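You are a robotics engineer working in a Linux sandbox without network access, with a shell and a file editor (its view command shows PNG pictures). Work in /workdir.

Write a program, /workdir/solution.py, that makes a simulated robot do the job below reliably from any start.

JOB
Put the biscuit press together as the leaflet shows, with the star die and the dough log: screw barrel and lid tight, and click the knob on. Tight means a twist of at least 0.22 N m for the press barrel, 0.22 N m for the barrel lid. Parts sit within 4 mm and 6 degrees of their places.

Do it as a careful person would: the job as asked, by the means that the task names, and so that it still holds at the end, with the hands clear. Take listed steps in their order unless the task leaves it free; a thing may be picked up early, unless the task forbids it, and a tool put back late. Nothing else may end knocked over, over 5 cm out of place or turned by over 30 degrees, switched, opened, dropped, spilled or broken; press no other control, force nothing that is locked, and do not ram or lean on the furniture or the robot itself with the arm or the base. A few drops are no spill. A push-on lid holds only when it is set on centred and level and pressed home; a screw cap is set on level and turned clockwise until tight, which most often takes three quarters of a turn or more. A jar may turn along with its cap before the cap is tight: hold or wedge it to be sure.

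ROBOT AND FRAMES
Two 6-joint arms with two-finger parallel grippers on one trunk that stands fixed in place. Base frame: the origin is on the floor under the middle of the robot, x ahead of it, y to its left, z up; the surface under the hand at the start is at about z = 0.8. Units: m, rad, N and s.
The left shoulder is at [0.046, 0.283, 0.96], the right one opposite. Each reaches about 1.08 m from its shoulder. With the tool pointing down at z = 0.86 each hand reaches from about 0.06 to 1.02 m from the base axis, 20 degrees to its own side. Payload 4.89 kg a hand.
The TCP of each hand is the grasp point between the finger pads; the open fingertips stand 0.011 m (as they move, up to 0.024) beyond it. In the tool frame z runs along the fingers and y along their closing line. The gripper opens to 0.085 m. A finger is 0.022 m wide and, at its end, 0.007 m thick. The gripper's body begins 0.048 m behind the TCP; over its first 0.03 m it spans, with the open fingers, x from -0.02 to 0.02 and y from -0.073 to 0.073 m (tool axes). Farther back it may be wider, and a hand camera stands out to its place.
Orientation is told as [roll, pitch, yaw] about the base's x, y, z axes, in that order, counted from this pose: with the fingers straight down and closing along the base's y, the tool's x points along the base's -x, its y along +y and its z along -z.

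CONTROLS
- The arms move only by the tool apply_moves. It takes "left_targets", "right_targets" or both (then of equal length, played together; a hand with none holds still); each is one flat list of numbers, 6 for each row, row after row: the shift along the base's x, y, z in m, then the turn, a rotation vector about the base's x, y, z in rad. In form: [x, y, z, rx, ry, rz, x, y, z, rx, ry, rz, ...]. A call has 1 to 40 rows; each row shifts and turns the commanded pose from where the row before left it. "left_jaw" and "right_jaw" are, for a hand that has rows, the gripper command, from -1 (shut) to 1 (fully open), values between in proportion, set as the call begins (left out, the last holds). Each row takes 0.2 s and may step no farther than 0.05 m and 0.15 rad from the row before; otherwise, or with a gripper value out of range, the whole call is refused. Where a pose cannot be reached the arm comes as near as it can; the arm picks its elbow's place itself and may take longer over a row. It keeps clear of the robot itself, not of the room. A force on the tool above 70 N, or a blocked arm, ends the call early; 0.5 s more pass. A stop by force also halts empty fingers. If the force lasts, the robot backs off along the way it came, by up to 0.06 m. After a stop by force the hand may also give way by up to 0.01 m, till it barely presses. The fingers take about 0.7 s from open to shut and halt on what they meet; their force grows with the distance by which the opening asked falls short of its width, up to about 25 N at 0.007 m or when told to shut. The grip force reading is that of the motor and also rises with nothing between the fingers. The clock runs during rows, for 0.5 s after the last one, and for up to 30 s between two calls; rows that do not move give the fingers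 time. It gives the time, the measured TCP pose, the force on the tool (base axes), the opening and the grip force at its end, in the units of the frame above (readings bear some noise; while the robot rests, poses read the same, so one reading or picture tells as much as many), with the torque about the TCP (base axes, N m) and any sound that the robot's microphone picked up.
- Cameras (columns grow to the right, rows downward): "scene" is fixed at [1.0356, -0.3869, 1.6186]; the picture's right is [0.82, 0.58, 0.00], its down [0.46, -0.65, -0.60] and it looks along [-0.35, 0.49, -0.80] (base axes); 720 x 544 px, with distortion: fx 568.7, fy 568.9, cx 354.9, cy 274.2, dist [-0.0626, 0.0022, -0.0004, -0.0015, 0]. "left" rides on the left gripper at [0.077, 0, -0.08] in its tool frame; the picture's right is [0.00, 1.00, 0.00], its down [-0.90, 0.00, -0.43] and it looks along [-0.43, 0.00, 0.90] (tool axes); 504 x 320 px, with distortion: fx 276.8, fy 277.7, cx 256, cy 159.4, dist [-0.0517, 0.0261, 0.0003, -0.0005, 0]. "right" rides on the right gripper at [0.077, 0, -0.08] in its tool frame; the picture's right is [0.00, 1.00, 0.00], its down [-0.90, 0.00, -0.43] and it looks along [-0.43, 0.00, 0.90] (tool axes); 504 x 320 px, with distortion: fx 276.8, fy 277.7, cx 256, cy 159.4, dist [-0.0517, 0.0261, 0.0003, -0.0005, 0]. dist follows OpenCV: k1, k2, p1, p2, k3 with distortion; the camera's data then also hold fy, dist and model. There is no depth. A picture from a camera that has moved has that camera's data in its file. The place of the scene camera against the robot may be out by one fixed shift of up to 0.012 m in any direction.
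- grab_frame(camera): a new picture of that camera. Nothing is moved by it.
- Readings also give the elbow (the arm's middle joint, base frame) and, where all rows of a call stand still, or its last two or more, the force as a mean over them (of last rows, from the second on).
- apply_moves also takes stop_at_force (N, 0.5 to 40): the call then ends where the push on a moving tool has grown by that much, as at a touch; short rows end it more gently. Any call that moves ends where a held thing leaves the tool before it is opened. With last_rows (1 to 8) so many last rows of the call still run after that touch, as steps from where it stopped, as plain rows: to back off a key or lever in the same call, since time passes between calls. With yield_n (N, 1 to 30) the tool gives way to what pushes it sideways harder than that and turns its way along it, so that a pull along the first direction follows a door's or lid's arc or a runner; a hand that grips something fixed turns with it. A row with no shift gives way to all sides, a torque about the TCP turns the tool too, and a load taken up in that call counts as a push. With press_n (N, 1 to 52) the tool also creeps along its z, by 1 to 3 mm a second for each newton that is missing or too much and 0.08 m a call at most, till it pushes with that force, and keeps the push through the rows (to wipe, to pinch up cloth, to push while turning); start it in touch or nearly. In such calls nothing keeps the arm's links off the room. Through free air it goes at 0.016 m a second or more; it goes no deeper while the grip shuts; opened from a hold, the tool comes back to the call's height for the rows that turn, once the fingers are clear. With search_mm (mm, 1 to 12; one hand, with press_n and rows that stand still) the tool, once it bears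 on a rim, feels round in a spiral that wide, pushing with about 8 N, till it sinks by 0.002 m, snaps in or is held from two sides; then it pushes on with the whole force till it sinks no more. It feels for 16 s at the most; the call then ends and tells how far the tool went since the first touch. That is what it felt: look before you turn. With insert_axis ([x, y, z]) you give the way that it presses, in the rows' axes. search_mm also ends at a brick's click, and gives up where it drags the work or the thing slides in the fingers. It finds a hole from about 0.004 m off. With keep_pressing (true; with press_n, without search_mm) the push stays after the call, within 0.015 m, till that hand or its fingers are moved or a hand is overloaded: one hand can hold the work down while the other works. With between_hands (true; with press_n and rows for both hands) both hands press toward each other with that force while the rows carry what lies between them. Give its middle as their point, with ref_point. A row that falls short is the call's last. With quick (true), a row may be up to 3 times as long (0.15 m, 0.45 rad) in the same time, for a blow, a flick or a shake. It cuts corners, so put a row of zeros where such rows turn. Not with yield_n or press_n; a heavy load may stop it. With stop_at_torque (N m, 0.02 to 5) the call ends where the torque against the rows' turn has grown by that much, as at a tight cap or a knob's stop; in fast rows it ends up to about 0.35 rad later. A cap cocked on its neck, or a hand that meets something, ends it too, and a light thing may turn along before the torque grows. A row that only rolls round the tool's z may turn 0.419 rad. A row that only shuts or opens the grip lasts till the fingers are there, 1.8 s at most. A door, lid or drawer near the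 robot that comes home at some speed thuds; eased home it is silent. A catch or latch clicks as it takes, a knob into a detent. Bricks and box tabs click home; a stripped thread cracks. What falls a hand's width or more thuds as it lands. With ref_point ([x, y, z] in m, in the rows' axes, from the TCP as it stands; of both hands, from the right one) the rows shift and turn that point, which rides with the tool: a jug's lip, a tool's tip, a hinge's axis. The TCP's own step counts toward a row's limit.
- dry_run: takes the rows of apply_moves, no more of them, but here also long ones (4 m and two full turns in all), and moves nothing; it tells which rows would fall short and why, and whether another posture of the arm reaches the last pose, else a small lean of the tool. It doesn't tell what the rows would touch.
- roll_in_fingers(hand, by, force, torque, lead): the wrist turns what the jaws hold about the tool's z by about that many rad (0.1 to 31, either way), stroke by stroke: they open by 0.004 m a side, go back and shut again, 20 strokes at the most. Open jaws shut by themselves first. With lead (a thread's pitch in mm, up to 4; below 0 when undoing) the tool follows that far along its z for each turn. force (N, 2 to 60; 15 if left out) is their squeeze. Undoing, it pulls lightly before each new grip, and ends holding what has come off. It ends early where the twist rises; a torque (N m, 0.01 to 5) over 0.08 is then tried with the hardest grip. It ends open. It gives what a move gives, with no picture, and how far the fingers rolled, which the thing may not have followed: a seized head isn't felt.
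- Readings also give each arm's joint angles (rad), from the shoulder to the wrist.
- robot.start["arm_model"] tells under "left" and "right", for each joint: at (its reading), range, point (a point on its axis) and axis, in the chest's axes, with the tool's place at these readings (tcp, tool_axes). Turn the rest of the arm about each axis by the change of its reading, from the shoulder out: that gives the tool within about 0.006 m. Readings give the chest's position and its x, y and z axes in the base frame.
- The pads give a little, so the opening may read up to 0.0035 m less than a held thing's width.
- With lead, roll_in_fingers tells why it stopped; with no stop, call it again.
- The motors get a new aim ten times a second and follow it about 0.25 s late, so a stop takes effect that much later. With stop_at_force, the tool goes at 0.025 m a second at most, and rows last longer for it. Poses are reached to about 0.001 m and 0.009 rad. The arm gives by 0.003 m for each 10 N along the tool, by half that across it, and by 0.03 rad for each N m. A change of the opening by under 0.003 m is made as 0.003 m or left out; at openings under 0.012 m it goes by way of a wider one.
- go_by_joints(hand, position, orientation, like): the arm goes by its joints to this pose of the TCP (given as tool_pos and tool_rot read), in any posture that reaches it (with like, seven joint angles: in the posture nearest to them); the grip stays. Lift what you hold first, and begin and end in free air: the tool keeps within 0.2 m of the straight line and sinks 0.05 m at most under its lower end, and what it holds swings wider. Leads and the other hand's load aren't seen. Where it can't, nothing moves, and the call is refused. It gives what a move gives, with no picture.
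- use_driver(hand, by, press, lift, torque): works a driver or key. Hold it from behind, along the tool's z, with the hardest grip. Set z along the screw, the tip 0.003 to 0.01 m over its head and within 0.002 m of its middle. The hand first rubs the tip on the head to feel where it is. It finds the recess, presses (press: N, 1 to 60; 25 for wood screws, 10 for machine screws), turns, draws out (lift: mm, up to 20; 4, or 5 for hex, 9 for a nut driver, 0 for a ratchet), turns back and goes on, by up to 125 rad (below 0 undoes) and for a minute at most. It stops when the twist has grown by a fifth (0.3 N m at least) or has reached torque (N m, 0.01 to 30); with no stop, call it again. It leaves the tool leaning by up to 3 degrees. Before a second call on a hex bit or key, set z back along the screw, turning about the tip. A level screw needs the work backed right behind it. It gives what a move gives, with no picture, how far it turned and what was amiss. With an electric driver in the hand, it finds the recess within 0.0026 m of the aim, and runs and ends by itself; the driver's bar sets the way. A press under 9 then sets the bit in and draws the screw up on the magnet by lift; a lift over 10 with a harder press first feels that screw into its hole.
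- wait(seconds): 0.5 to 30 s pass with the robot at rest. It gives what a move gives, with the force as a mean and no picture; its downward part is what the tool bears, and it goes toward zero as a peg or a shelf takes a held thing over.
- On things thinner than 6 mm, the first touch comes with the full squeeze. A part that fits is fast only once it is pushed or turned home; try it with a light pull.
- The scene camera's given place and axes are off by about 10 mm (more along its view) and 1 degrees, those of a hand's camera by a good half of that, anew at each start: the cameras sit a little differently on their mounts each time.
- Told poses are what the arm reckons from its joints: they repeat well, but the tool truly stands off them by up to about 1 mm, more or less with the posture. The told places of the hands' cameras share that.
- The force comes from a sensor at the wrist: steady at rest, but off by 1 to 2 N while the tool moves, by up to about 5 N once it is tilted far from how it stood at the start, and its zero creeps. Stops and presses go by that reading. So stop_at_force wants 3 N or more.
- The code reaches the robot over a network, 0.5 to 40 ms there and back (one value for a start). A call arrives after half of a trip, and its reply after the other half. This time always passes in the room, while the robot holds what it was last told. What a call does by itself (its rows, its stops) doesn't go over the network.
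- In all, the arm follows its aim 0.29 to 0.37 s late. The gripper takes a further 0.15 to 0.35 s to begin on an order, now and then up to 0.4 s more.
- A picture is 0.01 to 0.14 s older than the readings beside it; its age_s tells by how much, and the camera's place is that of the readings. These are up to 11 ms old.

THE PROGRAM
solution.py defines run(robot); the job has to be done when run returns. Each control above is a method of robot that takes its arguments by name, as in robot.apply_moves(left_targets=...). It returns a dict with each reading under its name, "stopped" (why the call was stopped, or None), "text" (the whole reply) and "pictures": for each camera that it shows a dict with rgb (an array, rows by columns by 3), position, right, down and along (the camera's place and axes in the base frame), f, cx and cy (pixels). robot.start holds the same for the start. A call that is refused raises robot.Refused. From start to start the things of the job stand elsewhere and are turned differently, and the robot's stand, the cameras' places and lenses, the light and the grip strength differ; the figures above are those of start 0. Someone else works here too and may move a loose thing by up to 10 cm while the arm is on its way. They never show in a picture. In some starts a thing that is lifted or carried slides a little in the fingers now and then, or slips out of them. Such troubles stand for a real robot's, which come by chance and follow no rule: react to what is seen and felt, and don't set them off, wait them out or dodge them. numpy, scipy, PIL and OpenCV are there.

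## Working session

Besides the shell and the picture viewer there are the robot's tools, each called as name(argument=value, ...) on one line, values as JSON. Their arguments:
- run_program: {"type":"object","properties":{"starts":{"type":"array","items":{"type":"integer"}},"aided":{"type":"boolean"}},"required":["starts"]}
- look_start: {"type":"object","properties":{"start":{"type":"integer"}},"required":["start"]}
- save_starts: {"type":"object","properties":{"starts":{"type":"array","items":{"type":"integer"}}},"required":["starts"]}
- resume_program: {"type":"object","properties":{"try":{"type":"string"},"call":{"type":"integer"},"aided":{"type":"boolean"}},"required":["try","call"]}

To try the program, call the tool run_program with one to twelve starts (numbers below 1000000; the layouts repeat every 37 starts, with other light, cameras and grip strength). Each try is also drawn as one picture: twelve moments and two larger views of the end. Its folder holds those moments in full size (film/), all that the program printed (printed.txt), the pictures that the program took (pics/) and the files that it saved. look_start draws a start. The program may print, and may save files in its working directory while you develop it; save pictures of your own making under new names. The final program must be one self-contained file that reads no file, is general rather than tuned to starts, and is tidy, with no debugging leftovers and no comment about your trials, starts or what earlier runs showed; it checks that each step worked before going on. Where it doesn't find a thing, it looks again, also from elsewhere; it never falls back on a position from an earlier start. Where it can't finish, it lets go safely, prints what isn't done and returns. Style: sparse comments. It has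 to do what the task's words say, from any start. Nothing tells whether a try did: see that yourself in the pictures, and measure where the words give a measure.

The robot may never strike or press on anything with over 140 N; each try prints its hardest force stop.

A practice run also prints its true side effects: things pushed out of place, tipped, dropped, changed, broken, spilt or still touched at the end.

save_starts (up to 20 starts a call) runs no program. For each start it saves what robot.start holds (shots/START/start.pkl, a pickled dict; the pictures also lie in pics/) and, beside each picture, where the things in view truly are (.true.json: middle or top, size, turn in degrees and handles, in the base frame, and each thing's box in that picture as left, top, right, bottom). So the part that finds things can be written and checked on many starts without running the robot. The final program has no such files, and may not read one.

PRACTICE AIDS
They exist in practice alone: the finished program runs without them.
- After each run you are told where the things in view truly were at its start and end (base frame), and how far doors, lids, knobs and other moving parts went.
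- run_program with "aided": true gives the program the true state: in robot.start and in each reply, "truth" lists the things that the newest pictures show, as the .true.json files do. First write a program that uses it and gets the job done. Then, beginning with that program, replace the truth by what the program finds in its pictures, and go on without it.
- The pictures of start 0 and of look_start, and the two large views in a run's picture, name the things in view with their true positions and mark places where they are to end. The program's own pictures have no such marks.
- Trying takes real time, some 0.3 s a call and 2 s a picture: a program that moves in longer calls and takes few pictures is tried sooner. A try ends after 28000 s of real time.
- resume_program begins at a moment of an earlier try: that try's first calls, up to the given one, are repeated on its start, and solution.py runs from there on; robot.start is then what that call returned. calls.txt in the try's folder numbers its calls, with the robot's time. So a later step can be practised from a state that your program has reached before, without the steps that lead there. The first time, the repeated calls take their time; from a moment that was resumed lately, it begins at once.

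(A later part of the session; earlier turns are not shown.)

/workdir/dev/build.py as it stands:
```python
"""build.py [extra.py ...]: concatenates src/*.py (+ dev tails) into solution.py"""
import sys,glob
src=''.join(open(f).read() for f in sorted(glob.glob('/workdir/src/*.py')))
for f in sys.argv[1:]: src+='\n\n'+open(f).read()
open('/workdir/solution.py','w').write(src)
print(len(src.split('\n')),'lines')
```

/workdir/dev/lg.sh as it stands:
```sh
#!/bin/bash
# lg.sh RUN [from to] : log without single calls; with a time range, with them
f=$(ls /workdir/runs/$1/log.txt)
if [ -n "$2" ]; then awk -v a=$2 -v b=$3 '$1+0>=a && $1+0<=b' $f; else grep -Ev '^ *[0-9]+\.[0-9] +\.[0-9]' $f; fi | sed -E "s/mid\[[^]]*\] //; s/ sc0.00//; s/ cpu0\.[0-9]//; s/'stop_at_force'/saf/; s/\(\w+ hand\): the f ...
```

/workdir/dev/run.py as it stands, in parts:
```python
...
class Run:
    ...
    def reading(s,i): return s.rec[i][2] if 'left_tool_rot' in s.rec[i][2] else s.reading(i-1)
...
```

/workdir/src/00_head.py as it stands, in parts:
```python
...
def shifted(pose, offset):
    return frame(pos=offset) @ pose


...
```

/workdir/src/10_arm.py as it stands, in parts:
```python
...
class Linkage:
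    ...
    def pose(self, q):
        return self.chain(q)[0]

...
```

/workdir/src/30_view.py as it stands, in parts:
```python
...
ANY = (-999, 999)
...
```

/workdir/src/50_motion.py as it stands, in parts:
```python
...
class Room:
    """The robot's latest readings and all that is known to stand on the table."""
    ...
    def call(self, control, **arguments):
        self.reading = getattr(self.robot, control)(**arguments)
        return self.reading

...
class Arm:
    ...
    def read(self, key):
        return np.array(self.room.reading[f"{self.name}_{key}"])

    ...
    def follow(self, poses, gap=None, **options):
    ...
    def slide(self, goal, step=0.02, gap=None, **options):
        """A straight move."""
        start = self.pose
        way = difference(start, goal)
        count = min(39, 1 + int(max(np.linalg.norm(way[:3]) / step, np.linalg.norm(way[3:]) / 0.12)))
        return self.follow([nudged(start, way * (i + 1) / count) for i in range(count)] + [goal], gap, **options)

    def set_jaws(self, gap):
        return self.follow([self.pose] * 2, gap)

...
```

```bash
cd /workdir; python3 - <<'E'
import json
t=json.load(open('/workdir/shots/8/pics/000_scene.true.json')) if __import__('os').path.exists('/workdir/shots/8/pics/000_scene.true.json') else None
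import glob; print(glob.glob('/workdir/shots/8/**',recursive=True))
if t:
    t=t if isinstance(t,list) else t.get('things',t)
    for x in t:
        if 'log' in x['name'] or 'piston' in x['name']: print(x)
E
cat > dev/x_jaw.py <<'E'
def run(robot):
    import pickle,time
    robot.start=dict(robot.wait(seconds=.5),**{k:v for k,v in pickle.load(open('/workdir/shots/8/start.pkl','rb')).items() if k=='arm_model'})
    room=Room(robot); l,r=room.arms; f=open('jaw.txt','w'); home=r.pose
    d=robot.dry_run(right_targets=[0]*6); print([k for k in d])
    def st(t): return '%.2f:%.1f/%.1f%s'%(room.reading['time']-t,r.gap*1000,r.read('gripper_force'),'L' if room.reading['stopped'] else '')
    for pre,g,mode in ((.044,),.0375,'still'),((.044,),.0375,'move'),((.044,),.036,'still'),((.044,),.036,'move'),((.044,.0392),.036,'move'),((.044,.038),.034,'move'),((.044,),.034,'move'):
        for i in range(12):
            r.set_jaws(.05)
            for p in pre: r.set_jaws(p)
            t=room.reading['time']; o=['%.1f'%(r.gap*1000)]
            if mode=='still': r.set_jaws(g)
            else: r.follow([shifted(home,Z*.0006*(i%2))],g)
            o.append(st(t))
            for _ in range(3): room.call('wait',seconds=.5); o.append(st(t))
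            print(g,mode,*o,file=f,flush=True)
    r.set_jaws(.055)
E
python3 dev/build.py dev/x_jaw.py
```

```text
['/workdir/shots/8/', '/workdir/shots/8/start.pkl', '/workdir/shots/8/pics', '/workdir/shots/8/pics/000_scene.png', '/workdir/shots/8/pics/000_left.json', '/workdir/shots/8/pics/000_left.png', '/workdir/shots/8/pics/000_scene.json', '/workdir/shots/8/pics/000_scene.true.json', '/workdir/shots/8/pics/000_right.true.json', '/workdir/shots/8/pics/000_right.png', '/workdir/shots/8/pics/000_left.true.json', '/workdir/shots/8/pics/000_right.json']
{'name': 'chilled dough log', 'centre': [0.624, -0.101, 0.837], 'size': [0.039, 0.039, 0.05], 'yaw': 97.0, 'tilt': 0, 'foot_top_z': [0.812, 0.862], 'box': [394, 232, 419, 269]}
{'name': 'press piston', 'centre': [0.735, 0.204, 0.813], 'size': [0.041, 0.041, 0.075], 'yaw': 175.0, 'tilt': 103, 'foot_top_z': [0.782, 0.844], 'box': [451, 387, 499, 445]}
1675 lines
```

resume_program(try="020_start8", call=197)

```text
start 8: the program ran to its end; ended at 1220 s after 531 calls; force stops 0; side effects: bp dough broken; picture: runs/022_start8/film.png
truly, at the start (base frame, m): biscuit press stand middle [0.715, -0.078, 0.849], turned 91.0 degrees; star die middle [0.83, -0.293, 0.818], turned 95.0 degrees; chilled dough log middle [0.624, -0.101, 0.837], turned 97.0 degrees; press piston middle [0.735, 0.204, 0.813], turned 175.0 degrees; stop collar middle [0.85, -0.14, 0.82], turned -7.0 degrees; press barrel middle [0.63, 0.104, 0.842], turned -71.0 degrees; barrel lid middle [0.735, 0.063, 0.82], turned 31.0 degrees; press knob middle [0.904, 0.157, 0.814], turned 117.0 degrees; flower die middle [0.664, -0.259, 0.818], turned 91.0 degrees; weighing scale middle [0.562, -0.5, 0.858], turned -90.0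 degrees; press leaflet middle [0.475, -0.09, 0.933], turned 90.0 degrees; ribbon die middle [0.808, -0.191, 0.818], turned 91.0 degrees; dough block middle [0.525, 0.209, 0.811]; small blue board middle [0.745, -0.077, 0.806], turned 91.0 degrees; dough block middle [0.429, 0.192, 0.811]; dough ball middle [0.628, 0.293, 0.817]
truly, at the end (base frame, m): biscuit press stand middle [0.715, -0.078, 0.849], turned 91.0 degrees; chilled dough log middle [0.623, -0.103, 0.837], turned 105.0 degrees; press piston middle [0.735, 0.204, 0.813], turned 175.0 degrees; stop collar middle [0.85, -0.14, 0.82], turned -7.0 degrees; press barrel middle [0.715, -0.078, 0.918], turned -94.0 degrees; barrel lid middle [0.735, 0.063, 0.82], turned 31.0 degrees; press knob middle [0.904, 0.157, 0.814], turned 117.0 degrees; press leaflet middle [0.475, -0.09, 0.933], turned 90.0 degrees; small blue board middle [0.745, -0.077, 0.806], turned 91.0 degrees; flower die middle [0.664, -0.259, 0.818], turned 91.0 degrees; ribbon die middle [0.808, -0.191, 0.818], turned 91.0 degrees; dough ball middle [0.703, 0.205, 0.82]; dough block middle [0.525, 0.209, 0.811]; dough block middle [0.429, 0.192, 0.811]; dough ball middle [0.697, 0.283, 0.82]; dough ball middle [0.628, 0.293, 0.817]
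['stopped', 'text', 'every row is in reach', 'pictures']
```

```bash
cd /workdir; cat runs/022_start8/jaw.txt
```

```text
0.0375 still 44.4 1.40:37.6/0.7 2.50:37.6/0.5 3.50:37.6/0.7 4.50:37.6/1.0
0.0375 still 44.4 1.60:38.0/0.2 2.60:38.0/0.0 3.60:38.0/0.5 4.60:38.0/0.2
0.0375 still 43.6 1.20:36.4/2.4 2.20:36.4/1.7 3.20:36.4/1.3 4.30:36.4/1.4
0.0375 still 44.0 1.40:37.6/0.2 2.50:37.6/0.8 3.50:37.6/0.5 4.50:37.6/1.1
0.0375 still 44.4 1.50:37.6/0.7 2.50:37.6/0.7 3.50:37.6/0.7 4.50:37.6/0.9
0.0375 still 44.8 1.40:38.0/0.1 2.40:38.0/0.5 3.40:38.0/0.8 4.50:38.0/0.4
0.0375 still 44.0 1.40:36.4/2.3 2.40:36.4/1.4 3.50:36.4/1.4 4.50:36.4/0.7
0.0375 still 44.0 1.40:37.6/0.8 2.50:37.6/0.5 3.50:37.6/0.2 4.50:37.6/0.9
0.0375 still 44.4 1.40:37.6/0.2 2.40:37.6/0.4 3.40:37.6/0.8 4.50:37.6/0.8
0.0375 still 44.8 1.20:38.0/1.0 2.30:38.0/0.6 3.30:38.0/0.4 4.30:38.0/0.6
0.0375 still 43.6 1.80:37.6/0.2L 2.80:38.0/0.5 3.80:38.0/0.7 4.90:38.0/0.2
0.0375 still 44.0 1.40:38.0/0.1 2.50:38.0/0.7 3.50:38.0/0.5 4.50:38.0/0.9
0.0375 move 44.0 1.40:38.4/0.6 2.50:38.4/0.3 3.50:38.4/0.3 4.50:38.4/0.6
0.0375 move 44.4 1.40:37.2/0.1 2.40:37.6/0.3 3.40:37.6/0.5 4.40:37.6/0.6
0.0375 move 44.4 1.40:37.6/0.7 2.40:37.6/0.3 3.40:37.6/0.2 4.50:37.6/0.6
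0.0375 move 44.4 1.40:37.6/0.1 2.40:37.6/0.4 3.50:37.6/0.2 4.50:37.6/0.0
0.0375 move 43.6 1.40:38.0/0.1 2.50:38.0/0.5 3.50:38.0/0.1 4.50:38.0/1.0
0.0375 move 44.0 1.30:38.0/0.2 2.30:38.0/0.9 3.30:38.0/0.4 4.40:38.0/0.3
0.0375 move 44.0 1.20:38.0/0.4 2.20:38.0/0.3 3.20:38.4/0.2 4.30:38.4/0.1
0.0375 move 44.0 1.60:37.6/1.2 2.70:37.6/1.0 3.70:37.6/1.3 4.70:37.6/0.8
0.0375 move 44.4 1.50:37.6/0.5 2.50:37.6/0.5 3.50:37.6/0.3 4.50:37.6/0.4
0.0375 move 44.4 1.40:37.6/0.4 2.40:37.6/0.4 3.40:37.6/0.8 4.50:37.6/0.6
0.0375 move 43.6 1.40:38.0/0.8 2.40:38.0/0.6 3.40:38.0/0.7 4.50:38.0/0.8
0.0375 move 44.0 1.40:38.0/0.4 2.40:38.0/0.6 3.50:38.0/0.6 4.50:38.0/0.3
0.036 still 44.0 1.30:36.4/0.9 2.30:36.4/0.4 3.30:36.4/1.0 4.30:36.4/1.0
0.036 still 44.4 1.80:36.4/0.1L 2.80:36.8/0.7 3.90:36.8/0.8 4.90:36.4/0.3
0.036 still 44.4 1.70:34.8/1.4 2.70:34.8/1.0 3.70:34.8/1.4 4.70:34.8/1.3
0.036 still 44.8 1.40:36.0/0.7 2.40:36.0/0.7 3.40:36.0/1.1 4.50:36.0/0.3
0.036 still 44.0 1.40:36.0/0.8 2.40:36.0/0.1 3.50:36.0/0.5 4.50:36.0/0.6
0.036 still 44.0 1.20:36.4/0.7 2.30:36.4/0.5 3.30:36.4/1.1 4.30:36.4/0.5
0.036 still 44.4 1.60:34.8/1.7 2.60:34.8/1.7 3.60:34.8/2.2 4.70:34.8/1.6
0.036 still 44.4 1.80:36.0/0.1L 2.80:36.4/0.2 3.80:36.4/0.4 4.80:36.4/0.3
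0.036 still 44.4 1.40:36.4/0.6 2.40:36.4/0.5 3.50:36.4/0.2 4.50:36.4/1.4
0.036 still 44.4 1.40:36.8/0.6 2.50:36.8/0.5 3.50:36.8/0.5 4.50:36.8/0.8
0.036 still 44.4 1.40:36.8/0.6 2.40:36.8/0.7 3.40:36.8/0.5 4.50:36.8/0.2
0.036 still 43.6 1.40:36.0/0.4 2.40:36.0/0.4 3.50:36.0/0.6 4.50:36.0/0.7
0.036 move 44.0 1.40:36.0/0.6 2.50:36.0/0.4 3.50:36.0/0.4 4.50:36.0/0.7
0.036 move 44.0 1.40:36.4/0.5 2.50:36.4/0.6 3.50:36.4/0.7 4.50:36.4/0.6
0.036 move 44.4 1.40:36.4/0.8 2.40:36.4/0.6 3.40:36.4/1.0 4.50:36.4/0.5
0.036 move 44.4 1.40:36.8/0.2 2.40:36.8/1.0 3.50:36.8/0.6 4.50:36.8/0.6
0.036 move 44.8 1.40:36.8/0.1 2.50:36.8/0.7 3.50:36.8/0.6 4.50:36.8/0.1
0.036 move 43.6 1.40:36.0/0.9 2.40:36.0/0.8 3.40:36.0/0.6 4.40:36.0/0.3
0.036 move 44.0 1.40:36.0/0.5 2.40:36.0/0.1 3.40:36.0/0.3 4.50:36.0/0.8
0.036 move 44.0 1.40:36.4/0.4 2.40:36.4/0.2 3.40:36.4/0.8 4.50:36.4/0.5
0.036 move 44.4 1.40:36.4/0.8 2.40:36.4/0.7 3.50:36.4/0.0 4.50:36.4/0.5
0.036 move 44.4 1.40:36.8/0.6 2.50:36.8/0.5 3.50:36.8/0.4 4.50:36.8/1.1
0.036 move 44.8 1.40:36.8/0.5 2.40:36.8/0.2 3.40:36.8/0.1 4.40:36.8/0.6
0.036 move 43.6 1.40:36.0/0.8 2.40:36.0/0.4 3.40:36.0/0.8 4.50:36.0/0.9
0.036 move 38.8 1.40:36.0/0.7 2.50:36.0/0.1 3.50:36.0/0.5 4.50:36.0/1.0
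0.036 move 39.2 1.40:36.4/0.5 2.40:36.4/0.8 3.40:36.4/0.2 4.40:36.4/0.8
0.036 move 39.2 1.40:36.8/1.0 2.40:36.4/1.4 3.50:36.8/0.5 4.50:36.4/0.6
0.036 move 39.6 1.40:36.8/0.9 2.50:36.8/0.5 3.50:36.8/0.6 4.50:36.8/0.5
0.036 move 39.6 1.40:36.0/0.9 2.40:36.0/1.3 3.40:36.0/0.4 4.50:36.0/0.3
0.036 move 39.2 1.40:36.4/1.0 2.50:36.4/0.5 3.50:36.4/0.5 4.50:36.4/0.8
0.036 move 39.2 1.40:36.8/0.3 2.40:36.8/0.8 3.40:36.8/0.6 4.50:36.4/0.4
0.036 move 39.6 1.40:36.8/0.4 2.40:36.8/0.7 3.50:36.8/0.7 4.50:36.8/1.1
0.036 move 39.6 1.40:36.0/0.5 2.40:36.0/0.7 3.40:36.0/1.0 4.40:36.0/0.9
0.036 move 39.2 1.40:36.4/0.9 2.40:36.4/0.8 3.50:36.4/0.3 4.50:36.4/0.8
0.036 move 39.2 1.50:36.4/0.7 2.50:36.8/0.7 3.50:36.4/0.7 4.50:36.8/0.7
0.036 move 39.6 1.40:36.8/0.9 2.40:36.8/0.5 3.50:36.8/0.3 4.50:36.8/0.8
0.034 move 37.6 1.40:34.4/1.3 2.50:34.4/1.6 3.50:34.4/0.7 4.50:34.4/1.7
0.034 move 38.4 1.50:43.2/0.8 2.60:34.4/0.2 3.60:34.4/0.4 4.60:34.4/0.4
0.034 move 38.4 1.70:34.4/0.1L 2.70:34.8/0.7 3.70:34.8/0.8 4.70:34.8/0.7
0.034 move 38.0 1.40:34.0/0.5 2.40:34.0/1.4 3.50:34.0/0.2 4.50:34.0/0.4
0.034 move 38.0 1.40:34.4/0.7 2.50:34.4/1.0 3.50:34.4/0.4 4.50:34.4/0.6
0.034 move 38.4 1.60:34.0/0.2L 2.60:34.4/0.6 3.70:34.4/0.5 4.70:34.4/1.1
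0.034 move 38.4 1.50:34.8/1.6 2.50:34.8/0.3 3.50:34.8/0.6 4.50:34.8/0.6
0.034 move 37.6 1.40:34.0/1.6 2.40:34.0/0.6 3.40:34.0/0.5 4.50:34.0/1.1
0.034 move 38.0 1.40:34.4/0.5 2.50:34.0/0.7 3.50:34.0/0.5 4.50:34.4/0.4
0.034 move 38.0 1.40:34.4/0.9 2.40:34.4/0.7 3.40:34.4/1.4 4.50:34.4/0.6
0.034 move 38.4 1.40:34.8/0.1 2.50:34.8/1.2 3.50:34.8/0.6 4.50:34.8/0.8
0.034 move 37.6 1.40:34.0/0.8 2.40:34.0/1.2 3.40:34.0/0.8 4.40:34.0/0.4
0.034 move 44.0 1.40:34.4/1.3 2.40:34.0/0.8 3.50:34.0/0.4 4.50:34.0/0.8
0.034 move 44.0 1.40:34.4/0.7 2.40:34.4/0.6 3.50:34.4/0.8 4.50:34.4/0.4
0.034 move 44.4 1.40:34.8/1.2 2.50:34.8/0.3 3.50:34.8/0.1 4.50:34.8/0.8
0.034 move 44.8 1.40:34.0/0.7 2.40:34.0/1.1 3.40:34.0/0.6 4.40:34.0/0.7
0.034 move 44.0 1.40:34.4/0.7 2.40:34.0/0.9 3.40:34.0/0.7 4.50:34.0/0.9
0.034 move 44.0 1.40:34.4/1.2 2.40:34.4/0.6 3.50:34.4/0.3 4.50:34.4/0.1
0.034 move 44.4 1.40:34.8/1.0 2.50:34.8/0.5 3.50:34.4/0.3 4.50:34.8/0.4
0.034 move 44.4 1.50:34.8/0.4 2.50:34.8/0.7 3.50:34.8/0.2 4.50:34.8/0.9
0.034 move 43.6 1.40:34.4/0.6 2.40:34.4/0.9 3.50:34.4/0.3 4.50:34.0/0.4
0.034 move 44.0 1.40:34.4/0.9 2.50:34.4/0.9 3.50:34.4/0.9 4.50:34.4/0.7
0.034 move 44.4 1.40:34.4/0.9 2.50:34.4/0.9 3.50:34.8/1.7 4.50:34.4/0.5
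0.034 move 44.4 1.40:34.8/0.7 2.40:34.8/0.6 3.40:34.8/0.5 4.40:34.8/0.1
```

```bash
cd /workdir
cat > dev/x_jaw.py <<'E'
def run(robot):
    import pickle,time
    robot.start=dict(robot.wait(seconds=.5),**{k:v for k,v in pickle.load(open('/workdir/shots/8/start.pkl','rb')).items() if k=='arm_model'})
    room=Room(robot); l,r=room.arms; f=open('jaw.txt','w'); home=r.pose
    def tr():
        t=[x for x in room.reading.get('truth') or [] if 'log' in x['name']]
        return t and (np.round(np.array(t[0]['centre'])*1000).astype(int).tolist(),t[0]['tilt'])
    def F(): return r.follow([r.pose]*4) and round(float(r.read('ft_force')[2]),1)
    c0=np.array(tr()[0])/1000
    for g,off in (.036,0),(.035,0),(.035,.0015),(.035,-.0015),(.034,0),(.035,.003),(.035,-.003):
        c=np.array(tr()[0])/1000
        goal=shifted(home,(c-c0)*(1,1,0)+home[:3,1]*off)
        r.slide(shifted(goal,Z*.024)); r.set_jaws(g); r.slide(shifted(goal,Z*.024)); o=[F()]
        for k in range(4):
            m=r.slide(shifted(r.pose,-Z*.006),.002,stop_at_force=6); o+=[(round(r.pose[2,3]*1000),float(r.read('ft_force')[2]),'S' if m['stopped'] else '')]
        print('g',g,'off',off,o,'gap',r.gap,r.read('gripper_force'),tr(),file=f)
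        low=r.pose; r.slide(shifted(low,Z*.03),.01); o=[F(),tr()]
        for _ in range(2): room.call('wait',seconds=30); o+=[tr(),float(r.read('gripper_force')),r.gap]
        r.slide(shifted(low,Z*.1),.04); r.slide(shifted(low,Z*.03),.04); o+=[tr()]
        print('   ',o,file=f,flush=True)
        r.slide(shifted(r.pose,Z*(.838-tr()[0][2]/1000)),.005); r.set_jaws(.055)
E
python3 dev/build.py dev/x_jaw.py
```

```text
1679 lines
```

resume_program(try="020_start8", call=197, aided=true)

```text
start 8: the program ran to its end; ended at 1132 s after 113 calls; force stops 0; side effects: none; picture: runs/023_start8/film.png
truly, at the start (base frame, m): biscuit press stand middle [0.715, -0.078, 0.849], turned 91.0 degrees; star die middle [0.83, -0.293, 0.818], turned 95.0 degrees; chilled dough log middle [0.624, -0.101, 0.837], turned 97.0 degrees; press piston middle [0.735, 0.204, 0.813], turned 175.0 degrees; stop collar middle [0.85, -0.14, 0.82], turned -7.0 degrees; press barrel middle [0.63, 0.104, 0.842], turned -71.0 degrees; barrel lid middle [0.735, 0.063, 0.82], turned 31.0 degrees; press knob middle [0.904, 0.157, 0.814], turned 117.0 degrees; flower die middle [0.664, -0.259, 0.818], turned 91.0 degrees; weighing scale middle [0.562, -0.5, 0.858], turned -90.0 degrees; press leaflet middle [0.475, -0.09, 0.933], turned 90.0 degrees; ribbon die middle [0.808, -0.191, 0.818], turned 91.0 degrees; dough block middle [0.525, 0.209, 0.811]; small blue board middle [0.745, -0.077, 0.806], turned 91.0 degrees; dough block middle [0.429, 0.192, 0.811]; dough ball middle [0.628, 0.293, 0.817]
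truly, at the end (base frame, m): biscuit press stand middle [0.715, -0.078, 0.849], turned 91.0 degrees; chilled dough log middle [0.624, -0.101, 0.837], turned 100.0 degrees; press piston middle [0.735, 0.204, 0.813], turned 175.0 degrees; stop collar middle [0.85, -0.14, 0.82], turned -7.0 degrees; press barrel middle [0.715, -0.078, 0.918], turned -94.0 degrees; barrel lid middle [0.735, 0.063, 0.82], turned 31.0 degrees; press knob middle [0.904, 0.157, 0.814], turned 117.0 degrees; press leaflet middle [0.475, -0.09, 0.933], turned 90.0 degrees; small blue board middle [0.745, -0.077, 0.806], turned 91.0 degrees; flower die middle [0.664, -0.259, 0.818], turned 91.0 degrees; ribbon die middle [0.808, -0.191, 0.818], turned 91.0 degrees; dough ball middle [0.703, 0.205, 0.82]; dough block middle [0.525, 0.209, 0.811]; dough block middle [0.429, 0.192, 0.811]; dough ball middle [0.697, 0.283, 0.82]; weighing scale middle [0.562, -0.5, 0.858], turned -90.0 degrees
```

```bash
cd /workdir; cat runs/023_start8/jaw.txt
```

```text
g 0.036 off 0 [0.9, (888, 0.6, ''), (882, 2.6, ''), (880, 2.0, 'S'), (878, 2.5, 'S')] gap 0.0368 1.2 ([624, -101, 835], 0)
    [-0.5, ([624, -101, 837], 0), ([624, -101, 837], 0), 0.0, 0.0364, ([624, -101, 837], 0), 0.1, 0.0364, ([624, -101, 837], 0)]
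g 0.035 off 0 [1.0, (888, 1.2, ''), (882, 2.3, ''), (881, 1.6, 'S'), (880, 1.3, 'S')] gap 0.036 1.4 ([623, -101, 835], 0)
    [-0.3, ([623, -101, 837], 0), ([623, -101, 837], 0), 0.0, 0.0352, ([623, -101, 837], 0), 0.0, 0.0352, ([623, -101, 837], 0)]
g 0.035 off 0.0015 [1.1, (888, 0.4, ''), (882, 2.3, ''), (880, 1.8, 'S'), (880, 2.0, 'S')] gap 0.0356 1.2 ([623, -100, 835], 1)
    [0.4, ([623, -100, 837], 0), ([623, -100, 837], 0), 0.0, 0.0352, ([623, -100, 837], 0), 0.1, 0.0352, ([623, -100, 837], 0)]
g 0.035 off -0.0015 [0.8, (888, 1.5, ''), (882, 2.4, ''), (881, 3.0, 'S'), (880, 1.5, 'S')] gap 0.036 1.3 ([623, -100, 835], 0)
    [0.1, ([623, -100, 837], 0), ([623, -100, 837], 0), 0.2, 0.0352, ([623, -100, 837], 0), 0.0, 0.0352, ([623, -100, 837], 0)]
g 0.034 off 0 [0.8, (888, 1.4, ''), (882, 3.0, ''), (880, 2.2, 'S'), (880, 2.1, 'S')] gap 0.0348 1.0 ([623, -100, 835], 0)
    [0.5, ([623, -101, 837], 0), ([623, -101, 837], 0), 0.0, 0.0344, ([623, -101, 837], 0), 0.0, 0.0344, ([623, -101, 837], 0)]
g 0.035 off 0.003 [1.4, (887, 2.0, ''), (882, 2.3, ''), (879, 3.2, 'S'), (877, 4.8, 'S')] gap 0.0356 0.2 ([624, -100, 833], 0)
    [0.7, ([624, -100, 837], 0), ([624, -100, 837], 0), 0.1, 0.0352, ([624, -100, 837], 0), 0.0, 0.0352, ([624, -100, 837], 0)]
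g 0.035 off -0.003 [1.2, (888, 1.5, ''), (883, 3.8, ''), (882, 2.9, 'S'), (880, 3.1, 'S')] gap 0.0356 0.6 ([625, -101, 835], 1)
    [0.6, ([624, -101, 837], 0), ([624, -101, 837], 0), 0.0, 0.0352, ([624, -101, 837], 0), 0.0, 0.0352, ([624, -101, 837], 0)]
```

```bash
cd /workdir
cat > dev/x_jaw.py <<'E'
def run(robot):
    import pickle,time
    robot.start=dict(robot.wait(seconds=.5),**{k:v for k,v in pickle.load(open('/workdir/shots/8/start.pkl','rb')).items() if k=='arm_model'})
    room=Room(robot); l,r=room.arms; f=open('jaw.txt','w'); home=r.pose
    def st(): return '%.1f/%.1f%s'%(r.gap*1000,r.read('gripper_force'),'L' if room.reading['stopped'] else '')
    for pre,g,n in (.042,.0355,30),(.05,.035,30):
        print('\n',pre,g,file=f)
        for i in range(n):
            r.set_jaws(.05); r.set_jaws(pre)
            r.follow([shifted(home,Z*.0006)],g); a=st()
            r.follow([shifted(home,Z*.0006*(k%2)) for k in range(7)])
            print(a+'>'+st(),end=' ',file=f,flush=True)
    r.set_jaws(.055)
E
python3 dev/build.py dev/x_jaw.py
```

```text
1671 lines
```

resume_program(try="020_start8", call=197)

```text
start 8: the program ran to its end; ended at 931 s after 242 calls; force stops 0; side effects: bp dough broken; picture: runs/024_start8/film.png
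truly, at the start (base frame, m): biscuit press stand middle [0.715, -0.078, 0.849], turned 91.0 degrees; star die middle [0.83, -0.293, 0.818], turned 95.0 degrees; chilled dough log middle [0.624, -0.101, 0.837], turned 97.0 degrees; press piston middle [0.735, 0.204, 0.813], turned 175.0 degrees; stop collar middle [0.85, -0.14, 0.82], turned -7.0 degrees; press barrel middle [0.63, 0.104, 0.842], turned -71.0 degrees; barrel lid middle [0.735, 0.063, 0.82], turned 31.0 degrees; press knob middle [0.904, 0.157, 0.814], turned 117.0 degrees; flower die middle [0.664, -0.259, 0.818], turned 91.0 degrees; weighing scale middle [0.562, -0.5, 0.858], turned -90.0 degrees; press leaflet middle [0.475, -0.09, 0.933], turned 90.0 degrees; ribbon die middle [0.808, -0.191, 0.818], turned 91.0 degrees; dough block middle [0.525, 0.209, 0.811]; small blue board middle [0.745, -0.077, 0.806], turned 91.0 degrees; dough block middle [0.429, 0.192, 0.811]; dough ball middle [0.628, 0.293, 0.817]
truly, at the end (base frame, m): biscuit press stand middle [0.715, -0.078, 0.849], turned 91.0 degrees; chilled dough log middle [0.624, -0.1, 0.837], turned 105.0 degrees; press piston middle [0.735, 0.204, 0.813], turned 175.0 degrees; stop collar middle [0.85, -0.14, 0.82], turned -7.0 degrees; press barrel middle [0.715, -0.078, 0.918], turned -94.0 degrees; barrel lid middle [0.735, 0.063, 0.82], turned 31.0 degrees; press knob middle [0.904, 0.157, 0.814], turned 117.0 degrees; press leaflet middle [0.475, -0.09, 0.933], turned 90.0 degrees; small blue board middle [0.745, -0.078, 0.806], turned 91.0 degrees; flower die middle [0.664, -0.259, 0.818], turned 91.0 degrees; ribbon die middle [0.808, -0.191, 0.818], turned 91.0 degrees; dough ball middle [0.703, 0.205, 0.82]; dough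 block middle [0.525, 0.209, 0.811]; dough block middle [0.429, 0.192, 0.811]; dough ball middle [0.697, 0.283, 0.82]; dough ball middle [0.628, 0.293, 0.817]
```

```bash
cd /workdir; cat runs/024_start8/jaw.txt
```

```text
 0.042 0.0355
36.0/1.8>36.0/2.1 35.6/1.7>35.6/1.9 36.0/2.0>36.0/1.2 35.6/1.8>35.6/2.0 36.0/1.6>36.0/1.8 35.6/2.4>35.6/1.5 36.0/1.2>36.0/1.2 35.2/3.6>35.2/2.4L 35.2/1.6>35.2/2.1 35.2/1.8>35.2/2.3 35.2/2.3>35.2/1.7 35.2/2.1>35.2/2.7 35.6/1.2>36.0/1.8 36.4/2.1>34.4/2.9 35.2/2.4>35.2/2.0 35.6/1.9>36.0/2.3 36.0/1.1>36.0/1.7 35.2/1.9>35.2/2.9 35.2/1.9>35.2/2.9 35.6/1.1>35.6/2.0 36.0/1.1>36.0/0.7 35.6/2.2>35.6/1.9 36.0/1.4>36.0/1.5 35.2/2.2>35.2/3.0 35.2/2.2>35.2/1.8 35.6/1.1>36.0/2.1L 29.2/11.0>36.0/0.4L 36.4/1.2>36.0/1.2 36.4/0.8>36.4/1.2 35.6/0.4>35.6/0.8 
 0.05 0.035
33.6/1.7>33.6/1.5L 33.6/2.2>33.6/1.7 28.4/10.7>35.2/0.0L 35.6/0.9>35.6/0.3 35.6/1.3>35.6/0.3 34.8/1.0>35.2/0.6 35.2/0.5>35.2/0.4 35.6/0.8>35.6/0.3 35.6/0.5>35.6/0.6 36.0/0.8>35.6/0.3 34.8/0.5>35.2/0.6 35.2/0.7>35.2/0.9 35.6/0.7>35.6/0.6 35.6/0.5>35.6/0.3 34.8/0.5>34.8/0.6 35.2/0.8>35.2/0.8 35.2/0.7>35.6/0.8 35.6/0.9>35.6/1.1 34.8/0.3>35.2/0.8 35.2/0.8>35.2/1.0 35.6/1.1>35.6/0.7 35.6/0.6>35.6/0.3 34.8/0.4>35.2/0.7 35.2/1.1>35.2/0.4 35.6/0.7>35.6/0.2 35.6/1.1>35.6/0.7 34.8/0.2>35.2/1.4 35.2/0.6>35.2/0.7 35.6/0.5>35.6/0.5 35.6/0.8>35.6/0.9 
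```

```bash
cd /workdir
cat > dev/x_jaw.py <<'E'
def run(robot):
    import pickle,time
    robot.start=dict(robot.wait(seconds=.5),**{k:v for k,v in pickle.load(open('/workdir/shots/8/start.pkl','rb')).items() if k=='arm_model'})
    room=Room(robot); l,r=room.arms; f=open('jaw.txt','w'); home=r.pose
    def st(): return '%.1f/%.1f%s'%(r.gap*1000,r.read('gripper_force'),'L' if room.reading['stopped'] else '')
    def z():
        t=[x for x in room.reading.get('truth') or [] if 'log' in x['name']]
        return t and round((t[0]['centre'][2]-r.pose[2,3]+.033)*1000)
    for pre,g,n in (.0408,.0368,30),(.0408,.0362,40),(.0402,.0355,40):
        out=[]; odd=[]
        for i in range(n):
            r.set_jaws(.047); r.slide(home); r.set_jaws(pre); p=r.gap
            r.follow([shifted(home,Z*.0006)],g); a=st(); g1=r.gap; f1=float(r.read('gripper_force'))
            r.follow([shifted(home,Z*.0006*(k%2)) for k in range(5)])
            out.append((p*1000,r.gap*1000,f1,float(r.read('gripper_force'))))
            if 'L' in a+st() or abs(g1-r.gap)>.0005 or r.gap<g-.0006: odd.append('%d:%s>%s'%(i,a,st()))
            if i in (0,1,2):
                r.slide(shifted(home,Z*.012),.01); o=[st(),z()]
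                for _ in range(2): room.call('wait',seconds=20); o+=[z()]
                r.slide(shifted(home,Z*.04),.04); r.slide(shifted(home,Z*.012),.04); o+=[z(),st()]
                r.slide(shifted(home,Z*.001*max(-z(),0)),.005); print('  hold',o,file=f)
        out=np.array(out); print(pre,g,'mean',out.mean(0).round(2),'sd',out.std(0).round(2),'last10',out[-10:].mean(0).round(2),odd,file=f,flush=True)
    r.set_jaws(.055)
E
python3 dev/build.py dev/x_jaw.py
```

```text
1681 lines
```

resume_program(try="020_start8", call=197, aided=true)

```text
start 8: the program ran to its end; ended at 1730 s after 606 calls; force stops 0; side effects: none; picture: runs/025_start8/film.png
truly, at the start (base frame, m): biscuit press stand middle [0.715, -0.078, 0.849], turned 91.0 degrees; star die middle [0.83, -0.293, 0.818], turned 95.0 degrees; chilled dough log middle [0.624, -0.101, 0.837], turned 97.0 degrees; press piston middle [0.735, 0.204, 0.813], turned 175.0 degrees; stop collar middle [0.85, -0.14, 0.82], turned -7.0 degrees; press barrel middle [0.63, 0.104, 0.842], turned -71.0 degrees; barrel lid middle [0.735, 0.063, 0.82], turned 31.0 degrees; press knob middle [0.904, 0.157, 0.814], turned 117.0 degrees; flower die middle [0.664, -0.259, 0.818], turned 91.0 degrees; weighing scale middle [0.562, -0.5, 0.858], turned -90.0 degrees; press leaflet middle [0.475, -0.09, 0.933], turned 90.0 degrees; ribbon die middle [0.808, -0.191, 0.818], turned 91.0 degrees; dough block middle [0.525, 0.209, 0.811]; small blue board middle [0.745, -0.077, 0.806], turned 91.0 degrees; dough block middle [0.429, 0.192, 0.811]; dough ball middle [0.628, 0.293, 0.817]
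truly, at the end (base frame, m): biscuit press stand middle [0.715, -0.078, 0.849], turned 91.0 degrees; chilled dough log middle [0.622, -0.1, 0.837], turned 105.0 degrees; press piston middle [0.735, 0.204, 0.813], turned 175.0 degrees; stop collar middle [0.85, -0.14, 0.82], turned -7.0 degrees; press barrel middle [0.715, -0.078, 0.918], turned -94.0 degrees; barrel lid middle [0.735, 0.063, 0.82], turned 31.0 degrees; press knob middle [0.904, 0.157, 0.814], turned 117.0 degrees; press leaflet middle [0.475, -0.09, 0.933], turned 90.0 degrees; small blue board middle [0.745, -0.078, 0.806], turned 91.0 degrees; flower die middle [0.664, -0.259, 0.818], turned 91.0 degrees; ribbon die middle [0.808, -0.191, 0.818], turned 91.0 degrees; dough ball middle [0.703, 0.205, 0.82]; dough block middle [0.525, 0.209, 0.811]; dough block middle [0.429, 0.192, 0.811]; dough ball middle [0.697, 0.283, 0.82]; dough ball middle [0.628, 0.293, 0.817]
```

```bash
cd /workdir; cat runs/025_start8/jaw.txt
```

```text
  hold ['36.4/1.4', 0, 0, 0, 0, '36.4/1.3']
  hold ['36.0/1.5', -1, 0, 0, 0, '36.0/1.0']
  hold ['37.2/0.3', -1, -1, -1, -1, '37.2/1.1']
0.0408 0.0368 mean [41.04 36.81  1.52  1.  ] sd [0.28 0.71 2.05 0.62] last10 [40.92 37.    0.77  0.71] ['1:36.0/1.5>36.0/1.3', '2:37.2/1.4>37.2/0.8L', '4:36.0/0.9>36.0/1.3', '5:47.2/0.7>39.2/3.1L', '7:36.0/1.9>36.0/1.2', '10:36.0/1.9>36.0/2.2', '11:36.0/1.3>36.0/1.7', '14:36.0/1.8>36.0/1.3', '16:30.8/12.3>37.2/0.0L', '27:35.6/1.1>35.6/1.4']
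  hold ['36.0/0.5', 0, 0, 0, 0, '36.0/0.8']
  hold ['36.4/1.1', 0, 0, 0, 0, '36.4/0.3']
  hold ['36.4/0.9', 0, 0, 0, -1, '36.8/0.7']
0.0408 0.0362 mean [40.89 36.33  0.95  0.71] sd [0.28 0.59 1.52 0.44] last10 [40.92 36.56  0.5   0.66] ['3:35.2/1.3>35.2/1.4', '6:35.2/1.5>35.2/1.5', '7:36.4/1.0>36.0/0.3L', '9:34.8/1.6>34.8/1.4', '12:34.8/0.9>34.8/1.0', '13:34.8/1.2>34.8/1.7', '14:29.2/10.1>36.4/0.2L']
  hold ['36.0/1.1', 0, -11, -11, -12, '35.6/0.6']
  hold ['36.0/1.1', -2, -12, -12, -12, '35.6/0.1']
  hold ['36.0/0.9', -2, -11, -11, -12, '36.0/0.2']
0.0402 0.0355 mean [40.36 35.65  0.93  0.97] sd [0.32 0.75 0.42 0.46] last10 [40.36 35.56  0.95  1.31] ['7:34.0/2.0>34.0/1.7', '11:34.0/1.4>34.0/1.5L', '22:34.0/1.4>34.0/2.0', '26:34.0/1.7>34.0/1.6', '31:34.0/1.2>34.0/1.5L', '32:34.0/2.0>34.0/1.6']
```

```bash
cd /workdir
for r in 2 14 31; do echo "== $r"; dev/lg.sh 020_start$r | grep -E 'watch|let_go|plan_move|!|< stands' | cut -c1-135 | sed -E 's/ \| stand.*//; s/ttilt/t/; s/ cpu.*//'; done
```

```text
== 2
 176.4 < plan_move cost4.03 right tilt19 open62 lean-10 hold[1.0 0.0 26.2]
 226.5 < watch 3 views die tilt4.0 ERR[-0.4 0.6 0.4] t3 hold[2.6 -0.5 27.4] lean-14.0 sc0.44
 242.2 < watch 3 views die tilt2.1 ERR[-1.2 -0.1 1.0] t1 hold[2.8 -0.7 27.5] lean-12.2 sc0.46
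 253.4 > let_go die tilt0.1 ERR[-0.8 -0.1 -0.2] t1 rel[0.0 -0.4 73.1]
 276.7 < stands_on_press True None
 293.2 < plan_move none
 293.2 < plan_move cost4.64 left tilt27 open65 lean-70 hold[69.5 0.0 38.1]
 338.4 < watch 3 views barrel tilt0.3 ERR[-0.8 0.6 -1.0] t1 hold[69.7 -0.5 39.1] lean-69.0 sc0.34
 343.1 > let_go barrel tilt0.4 ERR[-1.2 0.2 -0.5] t1 rel[-53.4 145.3 0.5]
 387.4 < plan_move cost1.31 left tilt0 open65 lean0 hold[0.0 0.0 74.8]
 421.4 < watch 3 views barrel tilt0.2 ERR[-0.8 0.4 -0.2] t0 hold[0.5 0.3 74.8] lean-0.1 sc0.43
 432.8 > let_go barrel tilt0.2 ERR[-0.5 -0.1 0.2] t0 rel[-0.2 -0.1 68.3]
 449.7 < stands_on_press True None
 550.4 < stands_on_press True None
 583.0 < plan_move cost2.22 right tilt0 open55 lean0 hold[0.0 0.0 57.3]
 623.2 < watch 3 views log tilt0.3 ERR[1.2 -1.4 1.3] t0 hold[-0.3 -2.8 57.7] lean-0.3 sc0.44
 648.5 < watch 3 views log tilt2.6 ERR[1.4 -2.2 0.5] t3 hold[-2.0 -3.3 58.0] lean2.7 sc0.37
 648.5 > let_go log tilt2.6 ERR[1.4 -2.2 0.5] t3 rel[0.9 -0.1 122.3]
 672.7 < stands_on_press True None
 690.8 < plan_move cost1.30 left tilt0 open26 lean0 hold[0.0 0.0 68.0]
 732.5 < watch 3 views piston tilt0.5 ERR[-0.7 0.0 0.1] t0 hold[0.2 0.1 70.0] lean0.2 sc0.60
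 742.3 > let_go piston tilt0.2 ERR[-0.4 -0.2 0.3] t0 rel[0.2 0.6 136.2]
 759.0 < stands_on_press True None
 777.8 < plan_move cost3.11 left tilt0 open74 lean0 hold[0.0 0.0 27.0]
 834.0 < watch 3 views lid tilt0.3 ERR[-0.9 0.0 0.8] t0 hold[0.0 -0.2 26.3] lean0.1 sc0.54
 853.5 > let_go lid tilt0.2 ERR[-0.5 0.2 0.1] t0 rel[0.1 0.0 145.5]
 871.3 < stands_on_press True None
 968.4 < stands_on_press True None
 998.9 < plan_move cost3.35 left tilt10 open40 lean-10 hold[7.4 0.0 29.0]
1054.2 < watch 3 views collar tilt1.1 ERR[-0.9 1.0 0.7] t0 hold[6.6 0.6 28.9] lean-8.6 sc0.48
1071.7 > let_go collar tilt0.3 ERR[-0.1 0.9 0.6] t1 rel[0.3 -0.6 156.7]
1089.2 < stands_on_press True None
1109.4 < plan_move cost2.11 left tilt0 open54 lean0 hold[0.0 0.0 37.4]
1152.9 < watch 3 views knob tilt0.5 ERR[-0.5 -0.0 1.4] t1 hold[0.5 0.0 36.3] lean-0.1 sc0.73
1164.5 > let_go knob tilt0.0 ERR[-0.4 -0.3 1.3] t0 rel[0.0 -0.5 199.6]
1181.2 < stands_on_press True None
1255.5 < stands_on_press True None
== 14
 178.1 < plan_move cost3.43 right tilt0 open62 lean0 hold[0.0 0.0 26.3]
 223.1 < watch 3 views die tilt0.7 ERR[-1.0 -0.2 0.2] t1 hold[2.7 -0.2 27.9] lean-0.7 sc0.50
 242.8 > let_go die tilt0.1 ERR[-1.4 0.2 0.1] t0 rel[-0.1 -0.0 72.4]
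 267.1 < stands_on_press True None
 285.8 < plan_move none
 285.8 < plan_move cost4.27 left tilt34 open65 lean70 hold[-47.0 0.0 29.9]
 306.0 ! pick the barrel has slipped out of the fingers
 306.0 ! assemble the barrel has slipped out of the fingers
 468.2 < plan_move none
 468.2 < plan_move cost4.41 left tilt37 open65 lean60 hold[-53.7 0.0 35.8]
 511.8 < watch 3 views barrel tilt0.6 ERR[0.2 0.8 -0.5] t0 hold[-55.7 -0.0 34.9] lean60.5 sc0.35
 516.6 > let_go barrel tilt0.2 ERR[0.6 1.3 -0.2] t1 rel[29.7 -174.7 0.8]
 551.6 < plan_move cost1.32 right tilt0 open65 lean0 hold[0.0 0.0 74.8]
 597.0 < watch 3 views barrel tilt0.6 ERR[-0.1 0.5 0.8] t0 hold[0.1 -0.0 74.2] lean0.4 sc0.39
 611.2 > let_go barrel tilt0.6 ERR[-0.4 0.2 0.8] t0 rel[-0.1 0.7 68.7]
 635.3 < stands_on_press True None
 738.6 < stands_on_press True None
 766.3 < plan_move cost2.29 left tilt0 open55 lean0 hold[0.0 0.0 57.3]
 814.9 < watch 3 views log tilt0.9 ERR[0.4 1.6 1.0] t1 hold[0.4 2.0 57.2] lean0.3 sc0.41
 843.6 < watch 3 views log tilt2.5 ERR[1.1 1.2 0.0] t1 hold[-2.0 1.2 58.2] lean3.0 sc0.42
 843.6 > let_go log tilt2.5 ERR[1.1 1.2 0.0] t1 rel[1.5 -1.6 120.8]
 861.5 < stands_on_press True None
 880.1 < plan_move cost1.30 left tilt0 open26 lean0 hold[0.0 0.0 68.0]
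 924.0 < watch 3 views piston tilt0.6 ERR[0.2 -0.7 0.3] t1 hold[0.3 -0.1 65.6] lean0.1 sc0.61
 938.7 > let_go piston tilt0.2 ERR[-0.5 -0.5 0.1] t1 rel[-0.0 0.1 136.0]
 955.6 < stands_on_press True None
 976.7 < plan_move cost3.17 left tilt0 open74 lean0 hold[0.0 0.0 27.0]
1029.6 < watch 3 views lid tilt0.2 ERR[-0.8 -0.3 0.6] t0 hold[0.4 0.1 25.8] lean-0.5 sc0.51
1044.0 > let_go lid tilt0.3 ERR[-0.6 -0.4 0.7] t0 rel[-0.2 0.3 146.2]
1062.3 < stands_on_press True None
1160.5 < stands_on_press True None
1195.6 < plan_move none
1195.6 < plan_move none
1195.6 < plan_move cost4.94 left tilt15 open40 lean90 hold[-14.0 0.0 21.2]
1242.3 < watch 1 views collar tilt87.7 ERR[0.5 -2.5 -5.9] t91 hold[-16.2 -0.0 23.5] lean87.0 sc0.64
1247.4 > let_go collar tilt90.1 ERR[1.0 -3.2 -6.2] t88 rel[17.7 147.9 10.8]
1266.8 < plan_move none
1266.8 < plan_move cost5.19 left tilt29 open40 lean60 hold[-12.9 0.0 25.2]
1322.5 < watch 3 views collar tilt0.7 ERR[0.7 0.3 0.4] t179 hold[-13.2 0.4 24.5] lean60.0 sc0.49
1326.9 > let_go collar tilt0.4 ERR[0.5 0.2 -0.9] t178 rel[15.6 155.7 0.2]
1348.5 < plan_move cost2.94 left tilt0 open40 lean0 hold[0.0 0.0 29.2]
1401.1 < watch 3 views collar tilt2.2 ERR[0.1 0.0 0.6] t180 hold[0.4 0.0 28.3] lean1.7 sc0.57
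1414.2 > let_go collar tilt0.0 ERR[-0.0 0.2 0.5] t178 rel[1.1 -0.3 156.7]
1431.5 < stands_on_press True None
1454.3 < plan_move cost2.45 left tilt10 open54 lean-10 hold[3.5 0.0 37.1]
1489.9 < watch 3 views knob tilt0.6 ERR[-0.4 -0.8 1.1] t1 hold[3.3 -0.2 35.8] lean-9.4 sc0.64
1499.0 > let_go knob tilt0.1 ERR[-0.2 -0.2 0.9] t1 rel[1.0 0.1 199.2]
1515.9 < stands_on_press True None
1591.0 < stands_on_press True None
== 31
 184.8 < plan_move cost3.42 right tilt0 open62 lean0 hold[0.0 0.0 26.3]
 230.6 < watch 3 views die tilt0.5 ERR[-1.1 0.1 0.9] t0 hold[1.2 0.3 25.1] lean0.9 sc0.50
 262.4 < watch 3 views die tilt0.3 ERR[-1.3 0.1 0.7] t0 hold[1.5 0.4 25.1] lean0.9 sc0.49
 294.5 > let_go die tilt0.3 ERR[-1.6 -0.2 0.7] t0 rel[-0.4 -0.3 73.0]
 311.8 < stands_on_press True None
 360.6 < plan_move none
 360.6 < plan_move cost7.52 left tilt39 open65 lean-50 hold[56.7 0.0 60.3]
 402.8 < watch 3 views barrel tilt0.9 ERR[0.5 0.3 -1.1] t1 hold[57.3 0.3 61.0] lean-50.3 sc0.39
 407.7 > let_go barrel tilt0.2 ERR[-0.2 0.2 -0.5] t1 rel[126.1 44.4 0.5]
 438.4 < plan_move cost1.32 right tilt0 open65 lean0 hold[0.0 0.0 74.8]
 475.8 < watch 3 views barrel tilt0.8 ERR[-0.2 0.5 0.6] t0 hold[-0.6 0.8 73.9] lean0.7 sc0.41
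 491.7 > let_go barrel tilt0.1 ERR[-0.4 0.7 1.0] t0 rel[-0.3 -0.1 69.1]
 509.4 < stands_on_press True None
 612.6 < stands_on_press True None
 631.3 < plan_move none
 631.3 < plan_move cost3.48 right tilt39 open55 lean-50 hold[25.3 0.0 37.5]
 679.0 < watch 3 views log tilt0.9 ERR[1.7 -1.8 0.3] t180 hold[27.1 -2.4 38.1] lean-49.9 sc0.38
 684.0 > let_go log tilt0.2 ERR[1.9 -1.3 0.1] t180 rel[140.8 -180.7 -0.4]
 705.9 < plan_move cost2.04 right tilt0 open55 lean0 hold[0.0 0.0 57.3]
 752.9 < watch 3 views log tilt1.1 ERR[-0.3 -0.7 1.7] t180 hold[-0.3 -1.1 56.9] lean1.1 sc0.42
 782.3 < watch 3 views log tilt0.9 ERR[-0.2 -2.0 1.6] t179 hold[-0.3 -1.7 57.0] lean1.7 sc0.26
 782.3 > let_go log tilt0.9 ERR[-0.2 -2.0 1.6] t179 rel[-0.0 -0.2 121.9]
 800.4 < stands_on_press False None
 800.4 ! assemble the log is not in its place
1020.5 ! locate the log is not to be seen
1020.5 ! assemble the log is not to be seen
1269.5 ! locate the log is not to be seen
1269.5 ! assemble the log is not to be seen
1487.5 ! locate the log is not to be seen
1487.5 ! assemble the log is not to be seen
1751.0 < stands_on_press True None
1778.7 < plan_move cost1.33 left tilt0 open26 lean0 hold[0.0 0.0 68.0]
1818.1 < watch 3 views piston tilt1.1 ERR[0.1 1.1 0.1] t0 hold[0.4 0.6 66.7] lean0.7 sc0.60
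1829.6 > let_go piston tilt0.1 ERR[-0.5 1.4 0.1] t1 rel[0.3 -0.2 135.0]
1853.8 < stands_on_press True None
1881.9 < plan_move cost3.18 left tilt0 open74 lean0 hold[0.0 0.0 27.0]
1942.3 < watch 3 views lid tilt0.8 ERR[-0.0 0.8 0.8] t0 hold[0.9 0.8 25.3] lean-0.2 sc0.50
1960.1 > let_go lid tilt0.3 ERR[-1.0 0.4 0.2] t0 rel[-0.2 0.1 145.6]
1991.1 < stands_on_press True None
2092.2 < stands_on_press True None
2117.6 < plan_move cost2.91 right tilt0 open40 lean0 hold[0.0 0.0 29.2]
2167.8 < watch 3 views collar tilt0.6 ERR[-1.1 0.2 1.1] t0 hold[1.1 0.6 27.9] lean0.6 sc0.54
2186.1 > let_go collar tilt0.1 ERR[-1.2 0.5 0.7] t1 rel[-0.2 -0.0 156.8]
2203.7 < stands_on_press True None
2232.7 < plan_move cost2.22 left tilt0 open54 lean0 hold[0.0 0.0 37.4]
2277.1 < watch 3 views knob tilt0.5 ERR[-0.5 1.0 1.6] t1 hold[1.6 0.7 35.7] lean-0.3 sc0.60
2287.7 > let_go knob tilt0.5 ERR[-0.4 0.6 1.2] t0 rel[0.5 0.1 199.5]
2311.2 < stands_on_press True None
2388.9 < stands_on_press True None
```

```bash
cd /workdir; dev/lg.sh 020_start14 296 307 | cut -c1-160; dev/lg.sh 020_start31 782 801 | grep -E 'pic|='; dev/lg.sh 020_start31 590 613 | grep -E 'pic';  dev/lg.sh 020_start2 650 673 | grep -E 'pic|='
```

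```text
 296.3 .107 l 4 {'left_jaw': 0.529} [886.4 244.7 928.4] F [0.1 0.5 0.4] g 65.2 
 296.3 .108 pic left
 296.3 = pick barrel tilt104.2 sc0.42 ERR[0.3 -0.4 -2.5] ttilt104 agree0.41
 297.7 .109 l 3 [886.8 245.2 903.9] F [-0.2 0.2 0.2] g 65.2 
 300.7 .110 l 7 {saf: 6} [886.8 245.1 850.7] F [0.0 0.4 0.8] g 65.2 
 301.9 .111 l 3 {saf: 6} [886.7 245.3 847.5] F [0.3 0.2 0.5] g 65.2 
 301.9 .112 pic left
 301.9 = pick barrel tilt103.5 sc0.42 ERR[0.3 -0.3 -2.9] ttilt104 agree0.23
 304.2 .113 l 2 {'left_jaw': -1.0} [887.0 245.5 848.4] F [0.0 0.4 3.0] g 48.8 
 306.0 .114 l 9 [887.3 245.1 913.1] F [0.4 0.0 0.4] g 16.4 ['stopped in row 7 (left hand): the held thing left the tool; the commanded pose is now the ']
 306.0 ! pick the barrel has slipped out of the fingers
 306.0 ! assemble the barrel has slipped out of the fingers
 787.3 .303 pic right
 792.5 .305 pic right
 800.4 .307 pic right
 800.4 = stands_on_press log tilt1.7 ERR[0.1 1.1 -1.1] ttilt180 agree0.40
 800.4 = stands_on_press log tilt2.7 ERR[0.0 1.2 -0.8] ttilt180 agree0.42
 800.4 = stands_on_press log tilt2.3 ERR[1.3 -0.1 6.4] ttilt180 agree0.34
 599.4 .222 pic right
 604.6 .224 pic right
 612.6 .226 pic right
 664.0 .240 pic left
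 669.1 .242 pic left
 672.7 .244 pic left
 672.7 = stands_on_press log tilt2.3 ERR[-0.9 -0.2 0.1] ttilt0 agree0.32
 672.7 = stands_on_press log tilt0.5 ERR[-0.9 -2.8 3.6] ttilt0 agree0.25
 672.7 = stands_on_press log tilt2.0 ERR[0.8 0.6 7.2] ttilt0 agree0.21
```

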